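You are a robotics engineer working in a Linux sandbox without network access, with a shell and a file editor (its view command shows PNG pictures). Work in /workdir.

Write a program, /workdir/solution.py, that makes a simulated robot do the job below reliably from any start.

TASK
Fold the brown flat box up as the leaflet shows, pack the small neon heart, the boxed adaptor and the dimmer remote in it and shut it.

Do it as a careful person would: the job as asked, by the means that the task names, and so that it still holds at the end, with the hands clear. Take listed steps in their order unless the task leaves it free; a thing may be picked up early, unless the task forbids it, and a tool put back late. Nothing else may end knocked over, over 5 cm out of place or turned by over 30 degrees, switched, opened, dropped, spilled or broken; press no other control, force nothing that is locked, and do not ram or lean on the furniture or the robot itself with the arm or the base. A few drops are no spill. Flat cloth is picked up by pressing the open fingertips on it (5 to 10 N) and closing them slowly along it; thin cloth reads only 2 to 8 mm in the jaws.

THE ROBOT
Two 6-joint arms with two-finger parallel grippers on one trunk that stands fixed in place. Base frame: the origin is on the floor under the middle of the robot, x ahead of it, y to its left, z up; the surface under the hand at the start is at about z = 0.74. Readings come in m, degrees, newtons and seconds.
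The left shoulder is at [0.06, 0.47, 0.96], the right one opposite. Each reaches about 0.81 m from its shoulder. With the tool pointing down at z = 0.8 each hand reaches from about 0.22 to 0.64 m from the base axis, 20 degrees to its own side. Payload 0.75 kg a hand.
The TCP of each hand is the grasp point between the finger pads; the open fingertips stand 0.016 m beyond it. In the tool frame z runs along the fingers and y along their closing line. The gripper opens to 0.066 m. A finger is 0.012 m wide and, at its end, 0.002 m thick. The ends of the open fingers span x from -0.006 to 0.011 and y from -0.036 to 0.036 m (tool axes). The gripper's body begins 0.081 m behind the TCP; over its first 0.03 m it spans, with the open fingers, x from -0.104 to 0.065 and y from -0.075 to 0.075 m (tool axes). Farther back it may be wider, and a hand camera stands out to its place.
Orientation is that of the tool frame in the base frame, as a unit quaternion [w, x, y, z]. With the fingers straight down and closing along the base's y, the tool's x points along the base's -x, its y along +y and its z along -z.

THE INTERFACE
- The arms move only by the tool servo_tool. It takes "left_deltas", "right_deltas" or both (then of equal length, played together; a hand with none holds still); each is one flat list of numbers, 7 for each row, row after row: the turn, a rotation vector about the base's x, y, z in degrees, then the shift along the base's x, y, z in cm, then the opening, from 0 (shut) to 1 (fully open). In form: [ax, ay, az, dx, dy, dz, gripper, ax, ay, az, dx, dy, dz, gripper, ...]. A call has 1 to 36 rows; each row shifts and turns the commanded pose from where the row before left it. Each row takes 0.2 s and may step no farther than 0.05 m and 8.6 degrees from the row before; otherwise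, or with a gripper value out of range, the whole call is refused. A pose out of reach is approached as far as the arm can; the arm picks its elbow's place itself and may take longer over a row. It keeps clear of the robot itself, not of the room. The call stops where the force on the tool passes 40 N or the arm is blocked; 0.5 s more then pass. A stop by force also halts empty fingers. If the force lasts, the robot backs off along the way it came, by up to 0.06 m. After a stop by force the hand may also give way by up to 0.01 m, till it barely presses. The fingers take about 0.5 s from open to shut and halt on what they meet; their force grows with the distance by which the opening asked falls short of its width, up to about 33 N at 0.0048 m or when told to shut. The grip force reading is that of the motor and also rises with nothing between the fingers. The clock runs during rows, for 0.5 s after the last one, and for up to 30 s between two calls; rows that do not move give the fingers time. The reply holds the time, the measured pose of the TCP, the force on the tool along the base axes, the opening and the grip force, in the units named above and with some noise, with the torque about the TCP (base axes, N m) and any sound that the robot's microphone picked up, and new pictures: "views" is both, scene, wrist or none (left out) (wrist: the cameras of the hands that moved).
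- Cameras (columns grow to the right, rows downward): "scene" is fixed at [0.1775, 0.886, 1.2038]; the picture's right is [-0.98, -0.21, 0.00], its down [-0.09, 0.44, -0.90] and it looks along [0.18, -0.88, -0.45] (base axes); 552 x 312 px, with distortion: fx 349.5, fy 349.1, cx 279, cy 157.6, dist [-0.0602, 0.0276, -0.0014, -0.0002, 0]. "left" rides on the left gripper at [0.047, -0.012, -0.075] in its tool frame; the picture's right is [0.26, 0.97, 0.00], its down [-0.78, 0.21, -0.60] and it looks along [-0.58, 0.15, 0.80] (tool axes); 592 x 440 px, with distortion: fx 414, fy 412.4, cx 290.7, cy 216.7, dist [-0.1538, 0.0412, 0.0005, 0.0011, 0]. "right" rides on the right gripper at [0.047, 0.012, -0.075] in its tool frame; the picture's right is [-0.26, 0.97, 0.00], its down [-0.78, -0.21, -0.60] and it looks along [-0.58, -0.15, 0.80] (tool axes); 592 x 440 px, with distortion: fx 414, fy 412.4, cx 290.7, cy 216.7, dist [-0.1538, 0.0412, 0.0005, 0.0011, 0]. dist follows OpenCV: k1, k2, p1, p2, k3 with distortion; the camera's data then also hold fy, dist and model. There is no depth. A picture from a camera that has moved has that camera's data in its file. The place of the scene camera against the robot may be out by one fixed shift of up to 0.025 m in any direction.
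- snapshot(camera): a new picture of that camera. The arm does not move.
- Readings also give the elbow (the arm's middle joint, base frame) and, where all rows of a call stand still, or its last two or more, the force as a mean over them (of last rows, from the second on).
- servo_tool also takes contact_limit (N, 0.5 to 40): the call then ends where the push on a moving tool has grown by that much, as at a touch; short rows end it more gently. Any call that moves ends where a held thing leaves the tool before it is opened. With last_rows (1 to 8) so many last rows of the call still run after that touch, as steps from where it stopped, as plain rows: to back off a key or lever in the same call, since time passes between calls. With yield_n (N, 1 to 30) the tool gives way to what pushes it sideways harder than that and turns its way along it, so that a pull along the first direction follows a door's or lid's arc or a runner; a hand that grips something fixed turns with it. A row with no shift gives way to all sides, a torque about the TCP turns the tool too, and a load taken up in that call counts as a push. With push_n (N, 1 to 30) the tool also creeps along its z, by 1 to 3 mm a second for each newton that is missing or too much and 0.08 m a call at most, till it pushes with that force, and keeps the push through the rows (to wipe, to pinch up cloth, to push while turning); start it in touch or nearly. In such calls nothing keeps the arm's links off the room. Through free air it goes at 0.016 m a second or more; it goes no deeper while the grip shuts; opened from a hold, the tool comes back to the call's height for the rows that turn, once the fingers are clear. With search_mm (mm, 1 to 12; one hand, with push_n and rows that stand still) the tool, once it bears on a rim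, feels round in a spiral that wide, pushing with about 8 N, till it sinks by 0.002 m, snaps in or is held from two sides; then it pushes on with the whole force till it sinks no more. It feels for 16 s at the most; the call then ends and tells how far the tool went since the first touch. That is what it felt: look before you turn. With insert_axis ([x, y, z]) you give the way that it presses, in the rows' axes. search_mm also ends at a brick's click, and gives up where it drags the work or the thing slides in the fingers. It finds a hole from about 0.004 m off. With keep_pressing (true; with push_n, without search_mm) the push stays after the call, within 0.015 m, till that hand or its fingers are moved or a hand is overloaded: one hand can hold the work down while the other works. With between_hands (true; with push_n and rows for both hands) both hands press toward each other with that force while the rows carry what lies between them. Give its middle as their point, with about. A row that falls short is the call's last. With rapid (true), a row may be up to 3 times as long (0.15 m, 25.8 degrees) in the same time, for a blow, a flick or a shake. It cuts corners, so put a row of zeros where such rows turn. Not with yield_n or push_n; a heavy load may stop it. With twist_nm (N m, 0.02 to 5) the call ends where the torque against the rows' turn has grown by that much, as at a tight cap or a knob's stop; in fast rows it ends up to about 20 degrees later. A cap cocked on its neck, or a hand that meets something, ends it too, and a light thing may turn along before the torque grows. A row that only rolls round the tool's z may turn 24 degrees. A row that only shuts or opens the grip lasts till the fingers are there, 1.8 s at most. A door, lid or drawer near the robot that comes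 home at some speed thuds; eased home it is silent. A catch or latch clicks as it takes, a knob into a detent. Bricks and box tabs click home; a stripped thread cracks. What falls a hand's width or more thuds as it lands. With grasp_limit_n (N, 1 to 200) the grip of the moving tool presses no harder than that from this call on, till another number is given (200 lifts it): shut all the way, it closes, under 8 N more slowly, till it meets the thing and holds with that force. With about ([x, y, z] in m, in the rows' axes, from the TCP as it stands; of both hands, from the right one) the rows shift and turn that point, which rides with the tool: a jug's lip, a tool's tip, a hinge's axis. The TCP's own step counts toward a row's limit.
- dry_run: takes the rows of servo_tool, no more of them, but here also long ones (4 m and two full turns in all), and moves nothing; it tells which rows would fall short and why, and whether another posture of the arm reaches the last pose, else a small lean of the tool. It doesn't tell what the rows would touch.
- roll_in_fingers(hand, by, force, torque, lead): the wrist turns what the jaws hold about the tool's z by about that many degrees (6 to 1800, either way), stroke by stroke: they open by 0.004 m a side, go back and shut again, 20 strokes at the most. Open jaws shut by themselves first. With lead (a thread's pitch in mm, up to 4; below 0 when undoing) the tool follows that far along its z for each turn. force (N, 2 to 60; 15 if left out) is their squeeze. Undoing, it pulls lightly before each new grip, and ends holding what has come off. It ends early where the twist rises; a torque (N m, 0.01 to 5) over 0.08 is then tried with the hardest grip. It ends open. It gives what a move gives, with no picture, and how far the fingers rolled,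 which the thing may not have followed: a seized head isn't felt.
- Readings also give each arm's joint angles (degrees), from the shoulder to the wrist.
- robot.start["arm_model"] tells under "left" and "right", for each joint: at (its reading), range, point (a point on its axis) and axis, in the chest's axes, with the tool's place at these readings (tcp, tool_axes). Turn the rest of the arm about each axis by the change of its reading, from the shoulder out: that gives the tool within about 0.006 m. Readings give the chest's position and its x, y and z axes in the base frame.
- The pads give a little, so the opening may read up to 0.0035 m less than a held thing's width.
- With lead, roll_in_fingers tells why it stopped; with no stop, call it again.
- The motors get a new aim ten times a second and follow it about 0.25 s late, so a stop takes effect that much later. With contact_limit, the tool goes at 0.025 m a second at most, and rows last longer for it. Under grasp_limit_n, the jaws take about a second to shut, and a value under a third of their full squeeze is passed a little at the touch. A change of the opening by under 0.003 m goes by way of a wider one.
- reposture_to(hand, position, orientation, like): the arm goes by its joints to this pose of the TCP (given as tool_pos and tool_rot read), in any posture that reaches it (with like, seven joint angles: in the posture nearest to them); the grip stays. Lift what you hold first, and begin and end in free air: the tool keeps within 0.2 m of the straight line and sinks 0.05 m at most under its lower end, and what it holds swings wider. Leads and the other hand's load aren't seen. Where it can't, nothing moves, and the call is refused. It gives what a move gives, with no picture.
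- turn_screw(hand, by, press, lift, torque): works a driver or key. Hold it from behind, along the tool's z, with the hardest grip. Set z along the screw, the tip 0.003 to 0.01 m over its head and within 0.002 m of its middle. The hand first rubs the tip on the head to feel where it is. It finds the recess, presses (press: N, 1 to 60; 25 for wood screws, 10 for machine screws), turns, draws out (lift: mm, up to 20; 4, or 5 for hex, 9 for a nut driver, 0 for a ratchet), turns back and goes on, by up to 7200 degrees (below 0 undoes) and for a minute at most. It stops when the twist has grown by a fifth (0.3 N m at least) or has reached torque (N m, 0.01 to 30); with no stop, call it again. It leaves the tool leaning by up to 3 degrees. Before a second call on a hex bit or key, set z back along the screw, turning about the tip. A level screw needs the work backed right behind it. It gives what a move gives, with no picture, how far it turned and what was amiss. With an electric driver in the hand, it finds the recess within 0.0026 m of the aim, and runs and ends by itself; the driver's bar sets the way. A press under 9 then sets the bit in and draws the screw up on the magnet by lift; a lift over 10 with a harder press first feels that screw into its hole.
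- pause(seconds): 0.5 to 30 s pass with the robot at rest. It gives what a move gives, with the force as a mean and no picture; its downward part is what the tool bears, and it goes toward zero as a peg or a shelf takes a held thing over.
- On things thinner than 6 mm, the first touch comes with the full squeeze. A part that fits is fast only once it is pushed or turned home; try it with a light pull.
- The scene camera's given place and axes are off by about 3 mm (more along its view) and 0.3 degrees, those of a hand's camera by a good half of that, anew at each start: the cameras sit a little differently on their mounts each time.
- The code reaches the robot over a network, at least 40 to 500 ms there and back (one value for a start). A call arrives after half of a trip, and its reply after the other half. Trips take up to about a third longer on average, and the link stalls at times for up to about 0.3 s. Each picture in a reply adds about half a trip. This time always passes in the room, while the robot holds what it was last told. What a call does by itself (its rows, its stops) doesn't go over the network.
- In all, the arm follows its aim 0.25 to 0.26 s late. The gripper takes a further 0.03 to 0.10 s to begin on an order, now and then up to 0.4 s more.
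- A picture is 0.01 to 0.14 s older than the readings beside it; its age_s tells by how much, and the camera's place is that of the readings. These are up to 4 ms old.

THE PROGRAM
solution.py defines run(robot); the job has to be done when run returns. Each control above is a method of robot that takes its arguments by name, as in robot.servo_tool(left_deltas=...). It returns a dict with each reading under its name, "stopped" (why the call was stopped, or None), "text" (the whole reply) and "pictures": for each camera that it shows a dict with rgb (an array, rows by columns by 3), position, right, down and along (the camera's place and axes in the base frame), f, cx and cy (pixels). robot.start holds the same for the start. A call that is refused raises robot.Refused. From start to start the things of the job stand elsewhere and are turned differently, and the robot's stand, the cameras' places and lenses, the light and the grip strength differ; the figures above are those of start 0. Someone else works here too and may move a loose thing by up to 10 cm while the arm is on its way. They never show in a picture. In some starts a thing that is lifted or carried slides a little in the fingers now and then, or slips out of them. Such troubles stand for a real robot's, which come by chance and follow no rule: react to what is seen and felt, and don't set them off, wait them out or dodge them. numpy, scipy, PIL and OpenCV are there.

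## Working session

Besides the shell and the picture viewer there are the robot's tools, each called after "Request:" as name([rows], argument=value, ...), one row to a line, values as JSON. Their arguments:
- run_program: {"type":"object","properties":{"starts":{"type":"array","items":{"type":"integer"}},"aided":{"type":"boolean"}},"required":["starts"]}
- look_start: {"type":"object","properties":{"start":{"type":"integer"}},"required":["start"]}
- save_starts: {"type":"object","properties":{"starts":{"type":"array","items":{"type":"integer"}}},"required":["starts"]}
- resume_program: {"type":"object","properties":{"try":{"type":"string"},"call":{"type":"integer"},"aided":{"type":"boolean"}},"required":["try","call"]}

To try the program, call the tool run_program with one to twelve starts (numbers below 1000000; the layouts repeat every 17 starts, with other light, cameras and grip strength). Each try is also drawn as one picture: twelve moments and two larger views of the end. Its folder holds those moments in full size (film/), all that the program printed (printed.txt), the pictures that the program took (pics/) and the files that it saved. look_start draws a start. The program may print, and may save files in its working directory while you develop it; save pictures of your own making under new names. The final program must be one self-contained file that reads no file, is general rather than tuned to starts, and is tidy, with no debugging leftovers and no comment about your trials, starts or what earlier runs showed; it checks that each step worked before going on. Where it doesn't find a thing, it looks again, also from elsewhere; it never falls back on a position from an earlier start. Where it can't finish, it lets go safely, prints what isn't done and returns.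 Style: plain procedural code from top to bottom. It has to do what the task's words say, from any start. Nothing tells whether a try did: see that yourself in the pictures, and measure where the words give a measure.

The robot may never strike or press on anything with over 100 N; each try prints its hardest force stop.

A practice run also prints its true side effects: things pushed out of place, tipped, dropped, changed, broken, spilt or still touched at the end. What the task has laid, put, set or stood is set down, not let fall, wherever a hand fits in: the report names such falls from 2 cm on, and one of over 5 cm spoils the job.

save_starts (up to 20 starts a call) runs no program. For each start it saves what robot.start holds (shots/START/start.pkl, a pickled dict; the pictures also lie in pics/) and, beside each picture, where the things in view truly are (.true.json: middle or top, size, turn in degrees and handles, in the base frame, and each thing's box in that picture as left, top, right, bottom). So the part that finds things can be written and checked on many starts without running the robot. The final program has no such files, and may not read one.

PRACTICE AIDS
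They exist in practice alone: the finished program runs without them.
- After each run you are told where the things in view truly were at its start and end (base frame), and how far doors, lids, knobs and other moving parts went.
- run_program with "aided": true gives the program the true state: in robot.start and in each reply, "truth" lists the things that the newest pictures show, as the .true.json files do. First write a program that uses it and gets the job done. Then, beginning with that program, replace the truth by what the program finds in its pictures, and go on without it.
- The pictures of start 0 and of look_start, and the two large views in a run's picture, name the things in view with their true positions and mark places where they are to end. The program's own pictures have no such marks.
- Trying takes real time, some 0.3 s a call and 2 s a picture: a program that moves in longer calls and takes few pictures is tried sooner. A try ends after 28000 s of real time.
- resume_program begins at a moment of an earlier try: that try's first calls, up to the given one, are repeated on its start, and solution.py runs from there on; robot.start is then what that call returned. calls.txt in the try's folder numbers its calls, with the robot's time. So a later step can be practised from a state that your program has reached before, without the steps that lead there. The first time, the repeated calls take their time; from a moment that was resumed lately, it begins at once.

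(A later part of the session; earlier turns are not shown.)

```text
truly, at the end (base frame, m): brown flat box middle [0.35, 0.05, 0.741], turned -1.0 degrees; boxed adaptor middle [0.388, 0.054, 0.755], turned 89.0 degrees; brown flat box wall top middle [0.349, -0.028, 0.794], turned to 91.0 degrees (shut 90.0, open 0.0); brown flat box front wall middle [0.349, -0.032, 0.768], turned to 89.5 degrees (shut 90.0, open 0.0); brown flat box inner wall middle [0.349, -0.025, 0.768], turned to 88.8 degrees (shut 90.0, open 0.0); pink light bar middle [0.34, -0.455, 0.749], turned -90.0 degrees; brown flat box lid flap middle [0.349, -0.021, 0.766], turned to 86.7 degrees (shut 90.0, open 0.0); green light bar middle [0.295, -0.455, 0.749], turned -90.0 degrees; brown flat box right front ear middle [0.417, -0.029, 0.768], turned to 89.6 degrees (shut 90.0, open 0.0); blue light bar middle [0.25, -0.455, 0.749], turned -90.0 degrees; slotted deck middle [0.475, -0.45, 0.773], turned -90.0 degrees; deck rest middle [0.475, -0.45, 0.75], turned -90.0 degrees; brown flat box back wall middle [0.351, 0.132, 0.768], turned to 89.6 degrees (shut 90.0, open 0.0); brown flat box left back ear middle [0.284, 0.129, 0.768], turned to 89.6 degrees (shut 90.0, open 0.0); brown flat box lid middle [0.35, 0.056, 0.791], turned to 92.7 degrees (shut 90.0, open 0.0); brown flat box right back ear middle [0.418, 0.128, 0.768], turned to 89.6 degrees (shut 90.0, open 0.0)
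truly, parts that move: brown flat box left side turns from 90 (shut) to 0 (open) degrees: 0 at the start, 0 to 142.5 on the way, 89.5 at the end; brown flat box back wall turns from 90 (shut) to 0 (open) degrees: -0 at the start, -1.7 to 90.5 on the way, 89.6 at the end; brown flat box front wall turns from 90 (shut) to 0 (open) degrees: -0 at the start, -1.8 to 91.1 on the way, 89.5 at the end; brown flat box left back ear turns from 90 (shut) to 0 (open) degrees: 0 at the start, -13.4 to 148.8 on the way, 89.6 at the end; brown flat box right side turns from 90 (shut) to 0 (open) degrees: 0 at the start, 0 to 142.2 on the way, 89.5 at the end; brown flat box wall top turns from 90 (shut) to 0 (open) degrees: -0 at the start, -0.1 to 97 on the way, 91 at the end; brown flat box left front ear turns from 90 (shut) to 0 (open) degrees: -0 at the start, -13.2 to 148.9 on the way, 89.6 at the end; brown flat box right back ear turns from 90 (shut) to 0 (open) degrees: 0 at the start, -12.9 to 149.7 on the way, 89.6 at the end
Once more, because the dimmer remote is not in the hand
The box is folded, packed and shut.

start 106: the program ran to its end; ended at 916 s after 473 calls; force stops 0; side effects: none; picture: runs/085_start106/film.png
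truly, at the start (base frame, m): brown flat box middle [0.391, 0.135, 0.741], turned -10.0 degrees; small neon heart middle [0.578, -0.184, 0.749], turned 95.0 degrees; brown flat box inside top [0.391, 0.137, 0.743], turned -10.0 degrees; boxed adaptor middle [0.445, -0.15, 0.752], turned -106.0 degrees; dimmer remote middle [0.322, -0.143, 0.748], turned -102.0 degrees; brown flat box front wall middle [0.373, 0.029, 0.741], turned to -0.0 degrees (shut 90.0, open 0.0); brown flat box left side middle [0.269, 0.156, 0.741], turned to 0.0 degrees (shut 90.0, open 0.0); brown flat box left front ear middle [0.252, 0.05, 0.741], turned to -0.0 degrees (shut 90.0, open 0.0); brown flat box wall top middle [0.368, -0.001, 0.741], turned to -0.0 degrees (shut 90.0, open 0.0); brown flat box inner wall middle [0.363, -0.03, 0.741], turned to -0.0 degrees (shut 90.0, open 0.0); brown flat box back wall middle [0.409, 0.242, 0.741], turned to -0.0 degrees (shut 90.0, open 0.0); brown flat box left back ear middle [0.288, 0.262, 0.741], turned to 0.0 degrees (shut 90.0, open 0.0); brown flat box right side middle [0.512, 0.115, 0.741], turned to 0.0 degrees (shut 90.0, open 0.0); brown flat box right front ear middle [0.494, 0.009, 0.741], turned to -0.0 degrees (shut 90.0, open 0.0); brown flat box right back ear middle [0.53, 0.221, 0.741], turned to 0.0 degrees (shut 90.0, open 0.0); pink light bar middle [0.34, -0.355, 0.749], turned -90.0 degrees
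truly, at the end (base frame, m): brown flat box middle [0.338, 0.059, 0.741], turned -1.0 degrees; boxed adaptor middle [0.38, 0.062, 0.755], turned -90.0 degrees; pink light bar middle [0.34, -0.355, 0.749], turned -90.0 degrees; green light bar middle [0.295, -0.355, 0.749], turned -90.0 degrees; blue light bar middle [0.25, -0.355, 0.749], turned -90.0 degrees; slotted deck middle [0.475, -0.35, 0.773], turned -90.0 degrees; deck rest middle [0.475, -0.35, 0.75], turned -90.0 degrees; brown flat box wall top middle [0.337, -0.02, 0.794], turned to 91.4 degrees (shut 90.0, open 0.0); brown flat box front wall middle [0.337, -0.023, 0.768], turned to 89.5 degrees (shut 90.0, open 0.0); brown flat box inner wall middle [0.337, -0.016, 0.768], turned to 87.8 degrees (shut 90.0, open 0.0); brown flat box lid flap middle [0.337, -0.011, 0.771], turned to 86.7 degrees (shut 90.0, open 0.0); brown flat box right front ear middle [0.405, -0.02, 0.768], turned to 89.6 degrees (shut 90.0, open 0.0); thumb nut middle [0.26, -0.485, 0.747], turned 90.0 degrees; brown flat box back wall middle [0.339, 0.142, 0.768], turned to 87.6 degrees (shut 90.0, open 0.0); brown flat box left back ear middle [0.271, 0.138, 0.768], turned to 89.5 degrees (shut 90.0, open 0.0); brown flat box right back ear middle [0.406, 0.137, 0.768], turned to 89.5 degrees (shut 90.0, open 0.0)
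truly, parts that move: brown flat box front wall turns from 90 (shut) to 0 (open) degrees: -0 at the start, -1.7 to 91.4 on the way, 89.5 at the end; brown flat box left side turns from 90 (shut) to 0 (open) degrees: 0 at the start, 0 to 142.2 on the way, 89.8 at the end; brown flat box left front ear turns from 90 (shut) to 0 (open) degrees: -0 at the start, -12.6 to 148.7 on the way, 89.6 at the end; brown flat box wall top turns from 90 (shut) to 0 (open) degrees: -0 at the start, -0.1 to 98.1 on the way, 91.4 at the end; brown flat box inner wall turns from 90 (shut) to 0 (open) degrees: -0 at the start, -0 to 109.3 on the way, 87.8 at the end; brown flat box back wall turns from 90 (shut) to 0 (open) degrees: -0 at the start, -1.7 to 90.5 on the way, 87.6 at the end; brown flat box left back ear turns from 90 (shut) to 0 (open) degrees: 0 at the start, -12.8 to 149.2 on the way, 89.5 at the end; brown flat box right side turns from 90 (shut) to 0 (open) degrees: 0 at the start, 0 to 139.4 on the way, 89.4 at the end
The box is folded, packed and shut.

start 107: the program ran to its end; ended at 1174 s after 541 calls; force stops 0; side effects: none; picture: runs/085_start107/film.png
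truly, at the start (base frame, m): brown flat box middle [0.328, 0.222, 0.741], turned -36.0 degrees; small neon heart middle [0.538, 0.046, 0.749], turned 112.0 degrees; brown flat box inside top [0.329, 0.223, 0.743], turned -36.0 degrees; boxed adaptor middle [0.353, -0.083, 0.752], turned -92.0 degrees; dimmer remote middle [0.247, -0.056, 0.748], turned -119.0 degrees; brown flat box right front ear middle [0.365, 0.062, 0.741], turned to -0.0 degrees (shut 90.0, open 0.0); brown flat box inner wall middle [0.23, 0.086, 0.741], turned to -0.0 degrees (shut 90.0, open 0.0); brown flat box back wall middle [0.392, 0.309, 0.741], turned to -0.0 degrees (shut 90.0, open 0.0); brown flat box wall top middle [0.247, 0.11, 0.741], turned to -0.0 degrees (shut 90.0, open 0.0); brown flat box front wall middle [0.265, 0.134, 0.741], turned to -0.0 degrees (shut 90.0, open 0.0); brown flat box left side middle [0.229, 0.294, 0.741], turned to 0.0 degrees (shut 90.0, open 0.0); brown flat box right side middle [0.428, 0.149, 0.741], turned to 0.0 degrees (shut 90.0, open 0.0); brown flat box left back ear middle [0.292, 0.381, 0.741], turned to 0.0 degrees (shut 90.0, open 0.0); brown flat box right back ear middle [0.491, 0.236, 0.741], turned to 0.0 degrees (shut 90.0, open 0.0); brown flat box left front ear middle [0.166, 0.207, 0.741], turned to -0.0 degrees (shut 90.0, open 0.0); brown flat box lid middle [0.453, 0.392, 0.741], turned to 0.0 degrees (shut 90.0, open 0.0)
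truly, at the end (base frame, m): pink light bar middle [0.29, -0.305, 0.749], turned -90.0 degrees; slotted deck middle [0.425, -0.3, 0.773], turned -90.0 degrees; deck rest middle [0.425, -0.3, 0.75], turned -90.0 degrees; brown flat box wall top middle [0.347, -0.001, 0.795], turned to 90.4 degrees (shut 90.0, open 0.0); brown flat box front wall middle [0.347, -0.005, 0.768], turned to 89.5 degrees (shut 90.0, open 0.0); brown flat box inner wall middle [0.347, 0.002, 0.768], turned to 88.9 degrees (shut 90.0, open 0.0); brown flat box back wall middle [0.342, 0.16, 0.768], turned to 87.7 degrees (shut 90.0, open 0.0); brown flat box left back ear middle [0.275, 0.154, 0.768], turned to 89.5 degrees (shut 90.0, open 0.0); brown flat box lid middle [0.345, 0.084, 0.793], turned to 93.4 degrees (shut 90.0, open 0.0); brown flat box left side middle [0.248, 0.074, 0.768], turned to 89.4 degrees (shut 90.0, open 0.0); brown flat box left lid wing middle [0.252, 0.078, 0.773], turned to 88.0 degrees (shut 90.0, open 0.0); lamp base middle [0.395, -0.575, 0.769], turned -90.0 degrees; brown flat box right lid wing middle [0.437, 0.084, 0.773], turned to 88.8 degrees (shut 90.0, open 0.0); brown flat box right side middle [0.441, 0.08, 0.768], turned to 89.4 degrees (shut 90.0, open 0.0)
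truly, parts that move: brown flat box right front ear turns from 90 (shut) to 0 (open) degrees: -0 at the start, -7.6 to 147 on the way, 89.6 at the end; brown flat box inner wall turns from 90 (shut) to 0 (open) degrees: -0 at the start, -0 to 109.9 on the way, 88.9 at the end; brown flat box back wall turns from 90 (shut) to 0 (open) degrees: -0 at the start, -1.6 to 90.5 on the way, 87.7 at the end; brown flat box wall top turns from 90 (shut) to 0 (open) degrees: -0 at the start, -0.1 to 97.8 on the way, 90.4 at the end; brown flat box front wall turns from 90 (shut) to 0 (open) degrees: -0 at the start, -2 to 91.4 on the way, 89.5 at the end; brown flat box left side turns from 90 (shut) to 0 (open) degrees: 0 at the start, 0 to 141.1 on the way, 89.4 at the end; brown flat box right side turns from 90 (shut) to 0 (open) degrees: 0 at the start, 0 to 139.8 on the way, 89.4 at the end; brown flat box left back ear turns from 90 (shut) to 0 (open) degrees: 0 at the start, -10.5 to 148.6 on the way, 89.5 at the end
Once more, because the neon heart is not in the hand
Once more, because the boxed adaptor is not where it was
Once more, because the lid does not stay shut
The box is folded, packed and shut.

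start 108: the program ran to its end; ended at 991 s after 464 calls; force stops 0; side effects: none; picture: runs/085_start108/film.png
truly, at the start (base frame, m): brown flat box middle [0.419, 0.157, 0.741], turned -4.0 degrees; small neon heart middle [0.468, -0.098, 0.749], turned -173.0 degrees; brown flat box inside top [0.419, 0.158, 0.743], turned -4.0 degrees; boxed adaptor middle [0.531, -0.216, 0.752], turned -120.0 degrees; dimmer remote middle [0.413, -0.185, 0.748], turned 8.0 degrees; brown flat box left front ear middle [0.289, 0.057, 0.741], turned to -0.0 degrees (shut 90.0, open 0.0); brown flat box left side middle [0.296, 0.165, 0.741], turned to 0.0 degrees (shut 90.0, open 0.0); brown flat box front wall middle [0.412, 0.049, 0.741], turned to -0.0 degrees (shut 90.0, open 0.0); brown flat box wall top middle [0.41, 0.019, 0.741], turned to -0.0 degrees (shut 90.0, open 0.0); brown flat box inner wall middle [0.408, -0.011, 0.741], turned to -0.0 degrees (shut 90.0, open 0.0); brown flat box left back ear middle [0.303, 0.272, 0.741], turned to 0.0 degrees (shut 90.0, open 0.0); brown flat box back wall middle [0.426, 0.265, 0.741], turned to -0.0 degrees (shut 90.0, open 0.0); brown flat box right front ear middle [0.535, 0.041, 0.741], turned to -0.0 degrees (shut 90.0, open 0.0); brown flat box right side middle [0.542, 0.149, 0.741], turned to 0.0 degrees (shut 90.0, open 0.0); brown flat box right back ear middle [0.549, 0.256, 0.741], turned to 0.0 degrees (shut 90.0, open 0.0); brown flat box left lid wing middle [0.321, 0.378, 0.741], turned to 0.0 degrees (shut 90.0, open 0.0)
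truly, at the end (base frame, m): brown flat box middle [0.361, 0.053, 0.741], turned 0.0 degrees; boxed adaptor middle [0.403, 0.061, 0.755], turned -90.0 degrees; pink light bar middle [0.34, -0.405, 0.749], turned -90.0 degrees; green light bar middle [0.295, -0.405, 0.749], turned -90.0 degrees; blue light bar middle [0.25, -0.405, 0.749], turned -90.0 degrees; brown flat box wall top middle [0.36, -0.025, 0.794], turned to 92.5 degrees (shut 90.0, open 0.0); slotted deck middle [0.475, -0.4, 0.773], turned -90.0 degrees; deck rest middle [0.475, -0.4, 0.75], turned -90.0 degrees; brown flat box front wall middle [0.36, -0.029, 0.768], turned to 89.5 degrees (shut 90.0, open 0.0); brown flat box inner wall middle [0.36, -0.021, 0.768], turned to 86.7 degrees (shut 90.0, open 0.0); brown flat box lid flap middle [0.36, -0.017, 0.767], turned to 85.4 degrees (shut 90.0, open 0.0); brown flat box right front ear middle [0.428, -0.025, 0.768], turned to 89.6 degrees (shut 90.0, open 0.0); brown flat box back wall middle [0.361, 0.136, 0.768], turned to 87.7 degrees (shut 90.0, open 0.0); brown flat box left back ear middle [0.294, 0.132, 0.768], turned to 89.5 degrees (shut 90.0, open 0.0); brown flat box right back ear middle [0.428, 0.131, 0.768], turned to 89.5 degrees (shut 90.0, open 0.0); brown flat box lid middle [0.361, 0.06, 0.792], turned to 94.3 degrees (shut 90.0, open 0.0)
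truly, parts that move: brown flat box left front ear turns from 90 (shut) to 0 (open) degrees: -0 at the start, -13.9 to 151.3 on the way, 89.6 at the end; brown flat box left side turns from 90 (shut) to 0 (open) degrees: 0 at the start, 0 to 142.8 on the way, 89.6 at the end; brown flat box front wall turns from 90 (shut) to 0 (open) degrees: -0 at the start, -3 to 91.2 on the way, 89.5 at the end; brown flat box wall top turns from 90 (shut) to 0 (open) degrees: -0 at the start, -0.1 to 97.1 on the way, 92.5 at the end; brown flat box inner wall turns from 90 (shut) to 0 (open) degrees: -0 at the start, -0 to 109.4 on the way, 86.7 at the end; brown flat box left back ear turns from 90 (shut) to 0 (open) degrees: 0 at the start, -14.1 to 149 on the way, 89.5 at the end; brown flat box back wall turns from 90 (shut) to 0 (open) degrees: -0 at the start, -1.7 to 90.5 on the way, 87.7 at the end; brown flat box right front ear turns from 90 (shut) to 0 (open) degrees: -0 at the start, -10.6 to 146.7 on the way, 89.6 at the end
The box is folded, packed and shut.

start 109: the program ran to its end; ended at 1061 s after 519 calls; force stops 0; side effects: none; picture: runs/085_start109/film.png
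truly, at the start (base frame, m): brown flat box middle [0.524, 0.222, 0.741], turned 4.0 degrees; small neon heart middle [0.595, -0.13, 0.749], turned -83.0 degrees; brown flat box inside top [0.524, 0.223, 0.743], turned 4.0 degrees; boxed adaptor middle [0.461, -0.067, 0.752], turned -85.0 degrees; dimmer remote middle [0.311, -0.088, 0.748], turned 136.0 degrees; brown flat box left side middle [0.401, 0.214, 0.741], turned to 0.0 degrees (shut 90.0, open 0.0); brown flat box left back ear middle [0.394, 0.321, 0.741], turned to 0.0 degrees (shut 90.0, open 0.0); green light bar middle [0.345, -0.305, 0.749], turned -90.0 degrees; blue light bar middle [0.3, -0.305, 0.749], turned -90.0 degrees; pink light bar middle [0.39, -0.305, 0.749], turned -90.0 degrees; brown flat box left front ear middle [0.408, 0.106, 0.741], turned to -0.0 degrees (shut 90.0, open 0.0); brown flat box back wall middle [0.517, 0.33, 0.741], turned to -0.0 degrees (shut 90.0, open 0.0); brown flat box left lid wing middle [0.398, 0.428, 0.741], turned to 0.0 degrees (shut 90.0, open 0.0); slotted deck middle [0.525, -0.3, 0.773], turned -90.0 degrees; brown flat box inner wall middle [0.535, 0.054, 0.741], turned to -0.0 degrees (shut 90.0, open 0.0); deck rest middle [0.525, -0.3, 0.75], turned -90.0 degrees
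truly, at the end (base frame, m): brown flat box middle [0.347, 0.059, 0.741], turned 0.0 degrees; small neon heart middle [0.311, 0.096, 0.752], turned -91.0 degrees; boxed adaptor middle [0.381, 0.058, 0.755], turned -90.0 degrees; green light bar middle [0.345, -0.305, 0.749], turned -90.0 degrees; blue light bar middle [0.3, -0.305, 0.749], turned -90.0 degrees; pink light bar middle [0.39, -0.305, 0.749], turned -90.0 degrees; slotted deck middle [0.525, -0.3, 0.773], turned -90.0 degrees; brown flat box wall top middle [0.347, -0.02, 0.794], turned to 90.6 degrees (shut 90.0, open 0.0); thumb nut middle [0.31, -0.435, 0.747], turned 90.0 degrees; deck rest middle [0.525, -0.3, 0.75], turned -90.0 degrees; brown flat box front wall middle [0.347, -0.023, 0.768], turned to 89.5 degrees (shut 90.0, open 0.0); brown flat box lid flap middle [0.347, -0.012, 0.775], turned to 88.2 degrees (shut 90.0, open 0.0); brown flat box inner wall middle [0.347, -0.016, 0.768], turned to 88.7 degrees (shut 90.0, open 0.0); brown flat box right front ear middle [0.414, -0.02, 0.768], turned to 89.6 degrees (shut 90.0, open 0.0); brown flat box back wall middle [0.348, 0.141, 0.768], turned to 87.5 degrees (shut 90.0, open 0.0); brown flat box left back ear middle [0.28, 0.138, 0.768], turned to 89.5 degrees (shut 90.0, open 0.0)
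truly, parts that move: brown flat box left side turns from 90 (shut) to 0 (open) degrees: 0 at the start, 0 to 141.9 on the way, 89.5 at the end; brown flat box left back ear turns from 90 (shut) to 0 (open) degrees: 0 at the start, -12.1 to 149.4 on the way, 89.5 at the end; brown flat box left front ear turns from 90 (shut) to 0 (open) degrees: -0 at the start, -11.9 to 150.1 on the way, 89.6 at the end; brown flat box back wall turns from 90 (shut) to 0 (open) degrees: -0 at the start, -1.7 to 90.5 on the way, 87.5 at the end; brown flat box left lid wing turns from 90 (shut) to 0 (open) degrees: 0 at the start, 0 to 146.4 on the way, 88 at the end; brown flat box inner wall turns from 90 (shut) to 0 (open) degrees: -0 at the start, -0 to 109.8 on the way, 88.7 at the end; brown flat box front wall turns from 90 (shut) to 0 (open) degrees: -0 at the start, -3.2 to 91.3 on the way, 89.5 at the end; brown flat box lid turns from 90 (shut) to 0 (open) degrees: 0 at the start, -3.4 to 92.7 on the way, 91.4 at the end
The box is folded, packed and shut.

start 110: the program ran to its end; ended at 1053 s after 548 calls; force stops 0; side effects: none; picture: runs/085_start110/film.png
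truly, at the start (base frame, m): brown flat box middle [0.447, 0.089, 0.741], turned -9.0 degrees; small neon heart middle [0.593, -0.135, 0.749], turned 107.0 degrees; brown flat box inside top [0.447, 0.09, 0.743], turned -9.0 degrees; boxed adaptor middle [0.465, -0.164, 0.752], turned 96.0 degrees; dimmer remote middle [0.383, -0.236, 0.748], turned 70.0 degrees; brown flat box left side middle [0.325, 0.109, 0.741], turned to 0.0 degrees (shut 90.0, open 0.0); brown flat box left front ear middle [0.308, 0.003, 0.741], turned to -0.0 degrees (shut 90.0, open 0.0); brown flat box left back ear middle [0.343, 0.215, 0.741], turned to 0.0 degrees (shut 90.0, open 0.0); pink light bar middle [0.39, -0.405, 0.749], turned -90.0 degrees; green light bar middle [0.345, -0.405, 0.749], turned -90.0 degrees; brown flat box front wall middle [0.429, -0.018, 0.741], turned to -0.0 degrees (shut 90.0, open 0.0); blue light bar middle [0.3, -0.405, 0.749], turned -90.0 degrees; brown flat box wall top middle [0.424, -0.048, 0.741], turned to -0.0 degrees (shut 90.0, open 0.0); slotted deck middle [0.525, -0.4, 0.773], turned -90.0 degrees; brown flat box inner wall middle [0.419, -0.077, 0.741], turned to -0.0 degrees (shut 90.0, open 0.0); deck rest middle [0.525, -0.4, 0.75], turned -90.0 degrees
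truly, at the end (base frame, m): brown flat box middle [0.353, 0.076, 0.741], turned 0.0 degrees; small neon heart middle [0.323, 0.113, 0.752], turned 90.0 degrees; boxed adaptor middle [0.392, 0.076, 0.755], turned 90.0 degrees; green light bar middle [0.345, -0.405, 0.749], turned -90.0 degrees; blue light bar middle [0.3, -0.405, 0.749], turned -90.0 degrees; pink light bar middle [0.39, -0.405, 0.749], turned -90.0 degrees; brown flat box wall top middle [0.353, -0.003, 0.794], turned to 91.0 degrees (shut 90.0, open 0.0); brown flat box front wall middle [0.353, -0.006, 0.768], turned to 89.5 degrees (shut 90.0, open 0.0); slotted deck middle [0.525, -0.4, 0.773], turned -90.0 degrees; brown flat box inner wall middle [0.353, 0.001, 0.768], turned to 88.3 degrees (shut 90.0, open 0.0); brown flat box back wall middle [0.352, 0.158, 0.768], turned to 87.7 degrees (shut 90.0, open 0.0); brown flat box lid flap middle [0.353, 0.006, 0.767], turned to 85.5 degrees (shut 90.0, open 0.0); deck rest middle [0.525, -0.4, 0.75], turned -90.0 degrees; brown flat box left back ear middle [0.285, 0.154, 0.768], turned to 89.5 degrees (shut 90.0, open 0.0); brown flat box right front ear middle [0.42, -0.002, 0.768], turned to 89.6 degrees (shut 90.0, open 0.0); brown flat box right back ear middle [0.419, 0.155, 0.768], turned to 89.5 degrees (shut 90.0, open 0.0)
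truly, parts that move: brown flat box left side turns from 90 (shut) to 0 (open) degrees: 0 at the start, 0 to 142.6 on the way, 90.1 at the end; brown flat box left front ear turns from 90 (shut) to 0 (open) degrees: -0 at the start, -13.5 to 148.5 on the way, 89.6 at the end; brown flat box left back ear turns from 90 (shut) to 0 (open) degrees: 0 at the start, -13.7 to 149 on the way, 89.5 at the end; brown flat box front wall turns from 90 (shut) to 0 (open) degrees: -0 at the start, -1.2 to 90.6 on the way, 89.5 at the end; brown flat box wall top turns from 90 (shut) to 0 (open) degrees: -0 at the start, -0.2 to 98.7 on the way, 91 at the end; brown flat box inner wall turns from 90 (shut) to 0 (open) degrees: -0 at the start, -0 to 110 on the way, 88.3 at the end; brown flat box back wall turns from 90 (shut) to 0 (open) degrees: -0 at the start, -2.2 to 90.5 on the way, 87.7 at the end; brown flat box left lid wing turns from 90 (shut) to 0 (open) degrees: 0 at the start, -0.1 to 148.5 on the way, 88.1 at the end
Once more, because the boxed adaptor is not in the hand
Once more, because the boxed adaptor is not in the hand
The box is folded, packed and shut.

start 111: the program ran to its end; ended at 978 s after 454 calls; force stops 0; side effects: none; picture: runs/085_start111/film.png
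truly, at the start (base frame, m): brown flat box middle [0.329, 0.088, 0.741], turned -21.0 degrees; small neon heart middle [0.499, -0.189, 0.749], turned -158.0 degrees; brown flat box inside top [0.33, 0.09, 0.743], turned -21.0 degrees; boxed adaptor middle [0.4, -0.228, 0.752], turned -95.0 degrees; dimmer remote middle [0.284, -0.241, 0.748], turned 80.0 degrees; brown flat box front wall middle [0.29, -0.013, 0.741], turned to -0.0 degrees (shut 90.0, open 0.0); brown flat box right side middle [0.444, 0.044, 0.741], turned to 0.0 degrees (shut 90.0, open 0.0); brown flat box wall top middle [0.28, -0.041, 0.741], turned to -0.0 degrees (shut 90.0, open 0.0); brown flat box right front ear middle [0.406, -0.056, 0.741], turned to -0.0 degrees (shut 90.0, open 0.0); brown flat box back wall middle [0.368, 0.189, 0.741], turned to -0.0 degrees (shut 90.0, open 0.0); brown flat box inner wall middle [0.269, -0.068, 0.741], turned to -0.0 degrees (shut 90.0, open 0.0); brown flat box left side middle [0.214, 0.132, 0.741], turned to 0.0 degrees (shut 90.0, open 0.0); brown flat box right back ear middle [0.483, 0.145, 0.741], turned to 0.0 degrees (shut 90.0, open 0.0); brown flat box left front ear middle [0.176, 0.032, 0.741], turned to -0.0 degrees (shut 90.0, open 0.0); brown flat box left back ear middle [0.253, 0.233, 0.741], turned to 0.0 degrees (shut 90.0, open 0.0); brown flat box lid middle [0.405, 0.286, 0.741], turned to 0.0 degrees (shut 90.0, open 0.0)
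truly, at the end (base frame, m): brown flat box middle [0.353, 0.068, 0.741], turned 1.0 degrees; small neon heart middle [0.322, 0.107, 0.752], turned -89.0 degrees; boxed adaptor middle [0.391, 0.071, 0.755], turned -90.0 degrees; brown flat box wall top middle [0.354, -0.011, 0.794], turned to 91.1 degrees (shut 90.0, open 0.0); slotted deck middle [0.425, -0.45, 0.773], turned -90.0 degrees; pink light bar middle [0.29, -0.455, 0.749], turned -90.0 degrees; deck rest middle [0.425, -0.45, 0.75], turned -90.0 degrees; brown flat box front wall middle [0.354, -0.014, 0.768], turned to 89.5 degrees (shut 90.0, open 0.0); brown flat box inner wall middle [0.354, -0.007, 0.768], turned to 88.2 degrees (shut 90.0, open 0.0); green light bar middle [0.245, -0.455, 0.749], turned -90.0 degrees; brown flat box lid flap middle [0.354, -0.003, 0.771], turned to 87.0 degrees (shut 90.0, open 0.0); brown flat box right front ear middle [0.422, -0.01, 0.768], turned to 89.6 degrees (shut 90.0, open 0.0); brown flat box back wall middle [0.351, 0.15, 0.768], turned to 87.6 degrees (shut 90.0, open 0.0); brown flat box left back ear middle [0.284, 0.145, 0.768], turned to 89.5 degrees (shut 90.0, open 0.0); blue light bar middle [0.2, -0.455, 0.749], turned -90.0 degrees; brown flat box right back ear middle [0.419, 0.147, 0.768], turned to 89.5 degrees (shut 90.0, open 0.0)
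truly, parts that move: brown flat box front wall turns from 90 (shut) to 0 (open) degrees: -0 at the start, -1.8 to 91.4 on the way, 89.5 at the end; brown flat box right side turns from 90 (shut) to 0 (open) degrees: 0 at the start, 0 to 141.8 on the way, 89.4 at the end; brown flat box wall top turns from 90 (shut) to 0 (open) degrees: -0 at the start, -0.2 to 97.9 on the way, 91.1 at the end; brown flat box right front ear turns from 90 (shut) to 0 (open) degrees: -0 at the start, -11.8 to 148.6 on the way, 89.6 at the end; brown flat box back wall turns from 90 (shut) to 0 (open) degrees: -0 at the start, -1.7 to 90.5 on the way, 87.6 at the end; brown flat box inner wall turns from 90 (shut) to 0 (open) degrees: -0 at the start, -0 to 109.9 on the way, 88.2 at the end; brown flat box left side turns from 90 (shut) to 0 (open) degrees: 0 at the start, 0 to 142.1 on the way, 89.9 at the end; brown flat box right back ear turns from 90 (shut) to 0 (open) degrees: 0 at the start, -1 to 150 on the way, 89.5 at the end
The box is folded, packed and shut.
```

```bash
cd /workdir; ls runs | tail -20; ls runs/085_start103 runs/085_start103/pics | head -120; cmp solution.py tmp/final_085.py && echo same
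```

```text
082_start59
082_start61
082_start62
082_start64
082_start65
082_start67
083_start67
084_start56
085_start100
085_start101
085_start102
085_start103
085_start104
085_start105
085_start106
085_start107
085_start108
085_start109
085_start110
085_start111
runs/085_start103:
calls.txt
film
film.png
pics
printed.txt
solution.py

runs/085_start103/pics:
000_left.json
000_left.png
000_right.json
000_right.png
000_scene.json
000_scene.png
003_left.json
003_left.png
006_left.json
006_left.png
017_left.json
017_left.png
020_left.json
020_left.png
022_left.json
022_left.png
024_left.json
024_left.png
027_left.json
027_left.png
029_left.json
029_left.png
032_left.json
032_left.png
034_left.json
034_left.png
037_left.json
037_left.png
039_left.json
039_left.png
054_left.json
054_left.png
072_left.json
072_left.png
088_left.json
088_left.png
101_left.json
101_left.png
103_left.json
103_left.png
106_left.json
106_left.png
123_left.json
123_left.png
141_left.json
141_left.png
155_left.json
155_left.png
167_left.json
167_left.png
169_left.json
169_left.png
177_left.json
177_left.png
181_right.json
181_right.png
183_right.json
183_right.png
185_right.json
185_right.png
187_right.json
187_right.png
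190_right.json
190_right.png
193_left.json
193_left.png
214_left.json
214_left.png
235_left.json
235_left.png
252_right.json
252_right.png
255_left.json
255_left.png
263_left.json
263_left.png
269_right.json
269_right.png
293_right.json
293_right.png
303_left.json
303_left.png
322_left.json
322_left.png
343_left.json
343_left.png
346_right.json
346_right.png
367_left.json
367_left.png
373_left.json
373_left.png
395_left.json
395_left.png
415_left.json
415_left.png
419_right.json
419_right.png
426_left.json
426_left.png
436_left.json
436_left.png
438_left.json
438_left.png
448_left.json
448_left.png
450_left.json
450_left.png
458_left.json
458_left.png
462_right.json
same
```

View /workdir/runs/085_start103/film.png

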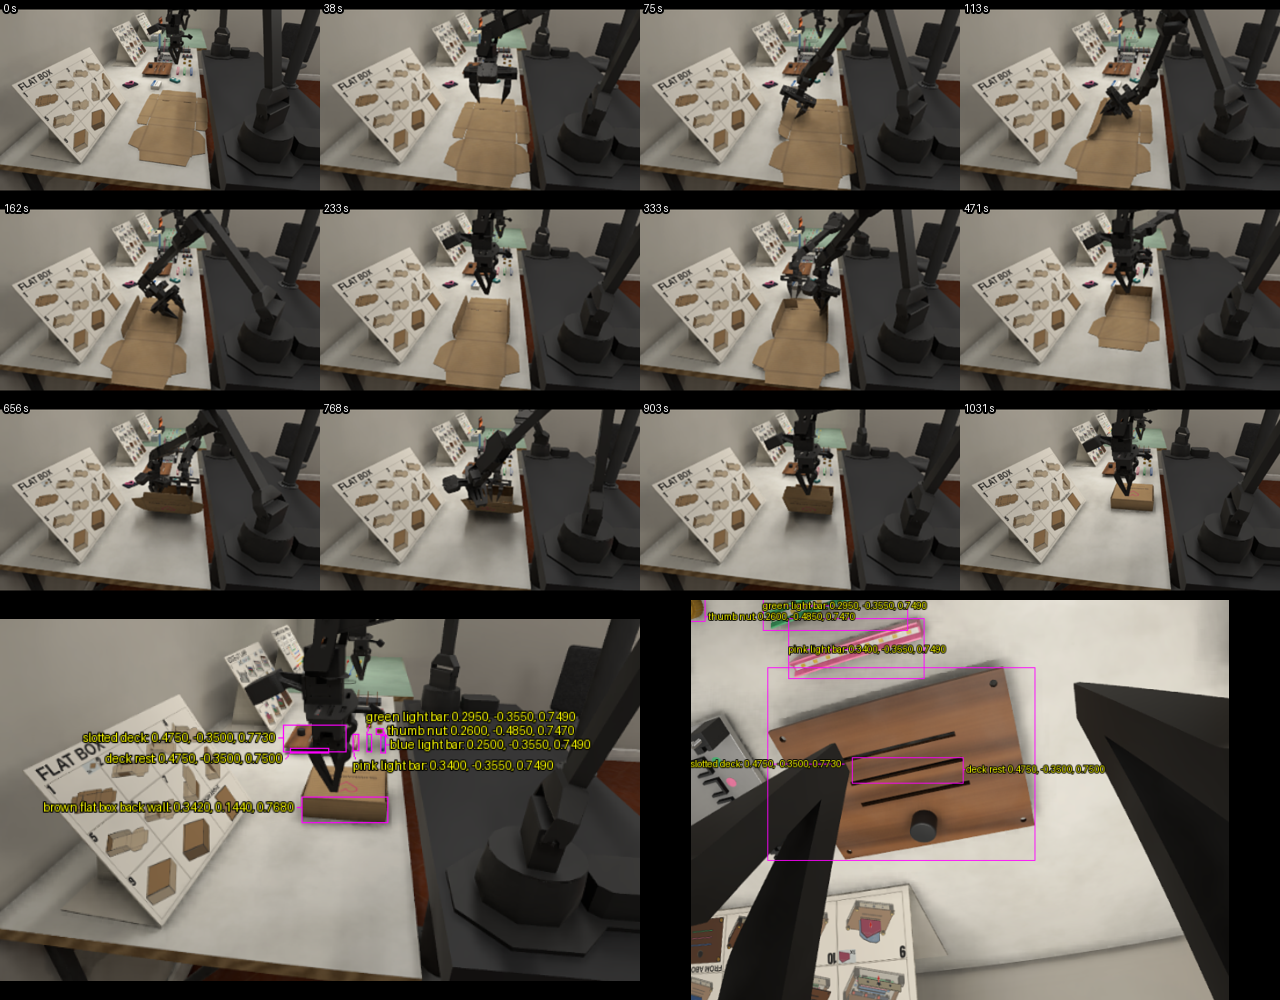

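```bash
cd /workdir; ls runs/085_start103/pics/*.png | tail -45 | xargs -n1 basename | tr '\n' ' '; echo; cat runs/085_start103/printed.txt; tail -40 runs/085_start103/calls.txt; wc -l src/*.py
```

```text
190_right.png 193_left.png 214_left.png 235_left.png 252_right.png 255_left.png 263_left.png 269_right.png 293_right.png 303_left.png 322_left.png 343_left.png 346_right.png 367_left.png 373_left.png 395_left.png 415_left.png 419_right.png 426_left.png 436_left.png 438_left.png 448_left.png 450_left.png 458_left.png 462_right.png 464_right.png 466_right.png 469_right.png 479_right.png 481_right.png 483_right.png 485_right.png 495_right.png 497_right.png 500_right.png 502_right.png 514_right.png 516_right.png 518_right.png 520_right.png 523_left.png 526_right.png 535_right.png 545_right.png 555_right.png 
The box is folded, packed and shut.
466 933.1 s snapshot
467 936.7 s servo_tool
468 938.6 s servo_tool
469 938.7 s snapshot
470 941.0 s servo_tool
471 944.0 s servo_tool
472 944.1 s snapshot
473 947.8 s servo_tool
474 954.8 s servo_tool
475 956.0 s servo_tool
476 960.7 s servo_tool
477 966.3 s pause
478 968.6 s servo_tool
479 973.0 s servo_tool
480 973.1 s snapshot
481 977.0 s servo_tool
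482 977.8 s servo_tool
483 981.9 s servo_tool
484 984.6 s servo_tool
485 987.8 s servo_tool
486 989.4 s servo_tool
487 990.5 s pause
488 992.1 s servo_tool
489 995.8 s servo_tool
490 996.0 s snapshot
491 1000.1 s servo_tool
492 1003.5 s servo_tool
493 1008.1 s pause
494 1009.7 s servo_tool
495 1011.2 s servo_tool
496 1014.8 s pause
497 1017.0 s servo_tool
498 1020.6 s servo_tool
499 1020.8 s snapshot
500 1022.1 s servo_tool
501 1023.7 s servo_tool
502 1024.9 s servo_tool
503 1025.7 s servo_tool
504 1027.5 s servo_tool
505 1031.1 s servo_tool
   52 src/10_head.py
  123 src/20_model.py
  268 src/30_arms.py
  227 src/40_see.py
  194 src/45_look.py
  474 src/50_fold.py
   83 src/55_items.py
  244 src/60_pack.py
  100 src/70_shut.py
   53 src/90_run.py
 1818 total
```

```bash
cd /workdir; cat src/90_run.py
```

```text
# ---------------------------------------------------------------- the job

def find_box():
    find_blank()
    drag_blank()
    calibrate('left', LEFT_CALIBRATION)


def calibrate_right():
    move_box(SECOND_PLACE)
    park('left')
    calibrate('right', RIGHT_CALIBRATION)
    park('right')


STEPS = [
    ('finding the flat box', find_box),
    ('folding up the far side', fold_side, 1),
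    ('folding up the near side', fold_side, -1),
    ('checking the right arm against the box', calibrate_right),
    ('folding in the far front ear', fold_ear, 1, -1),
    ('folding in the near front ear', fold_ear, -1, -1),
    ('raising the front wall', raise_front),
    ('locking the front wall', lock_front),
    ('folding in the far back ear', fold_ear, 1, 1),
    ('folding in the near back ear', fold_ear, -1, 1),
    ('raising the back wall', raise_back),
    ('folding the far wing', fold_wing, 1),
    ('folding the near wing', fold_wing, -1),
    ('folding the flap', fold_flap),
    *[('packing the ' + name, pack, name) for name in THINGS],
    ('checking the contents', check_contents),
    ('shutting the box', shut_box)]


def run(robot):
    W.update(robot=robot, reading=robot.start, clicks=0)
    set_up_estimate()
    set_up_arms(robot.start)
    done = 0
    try:
        for _, step, *arguments in STEPS:
            attempt(step, *arguments)
            done += 1
        print('The box is folded, packed and shut.')
    except Exception as trouble:
        print(f'Stopped, because {trouble}. Not done:', ', '.join(step[0] for step in STEPS[done:]))
    try:
        clear_hands()
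    except (Trouble, robot.Refused) as trouble:
        print('Not done: taking the hands clear, because', trouble)
```

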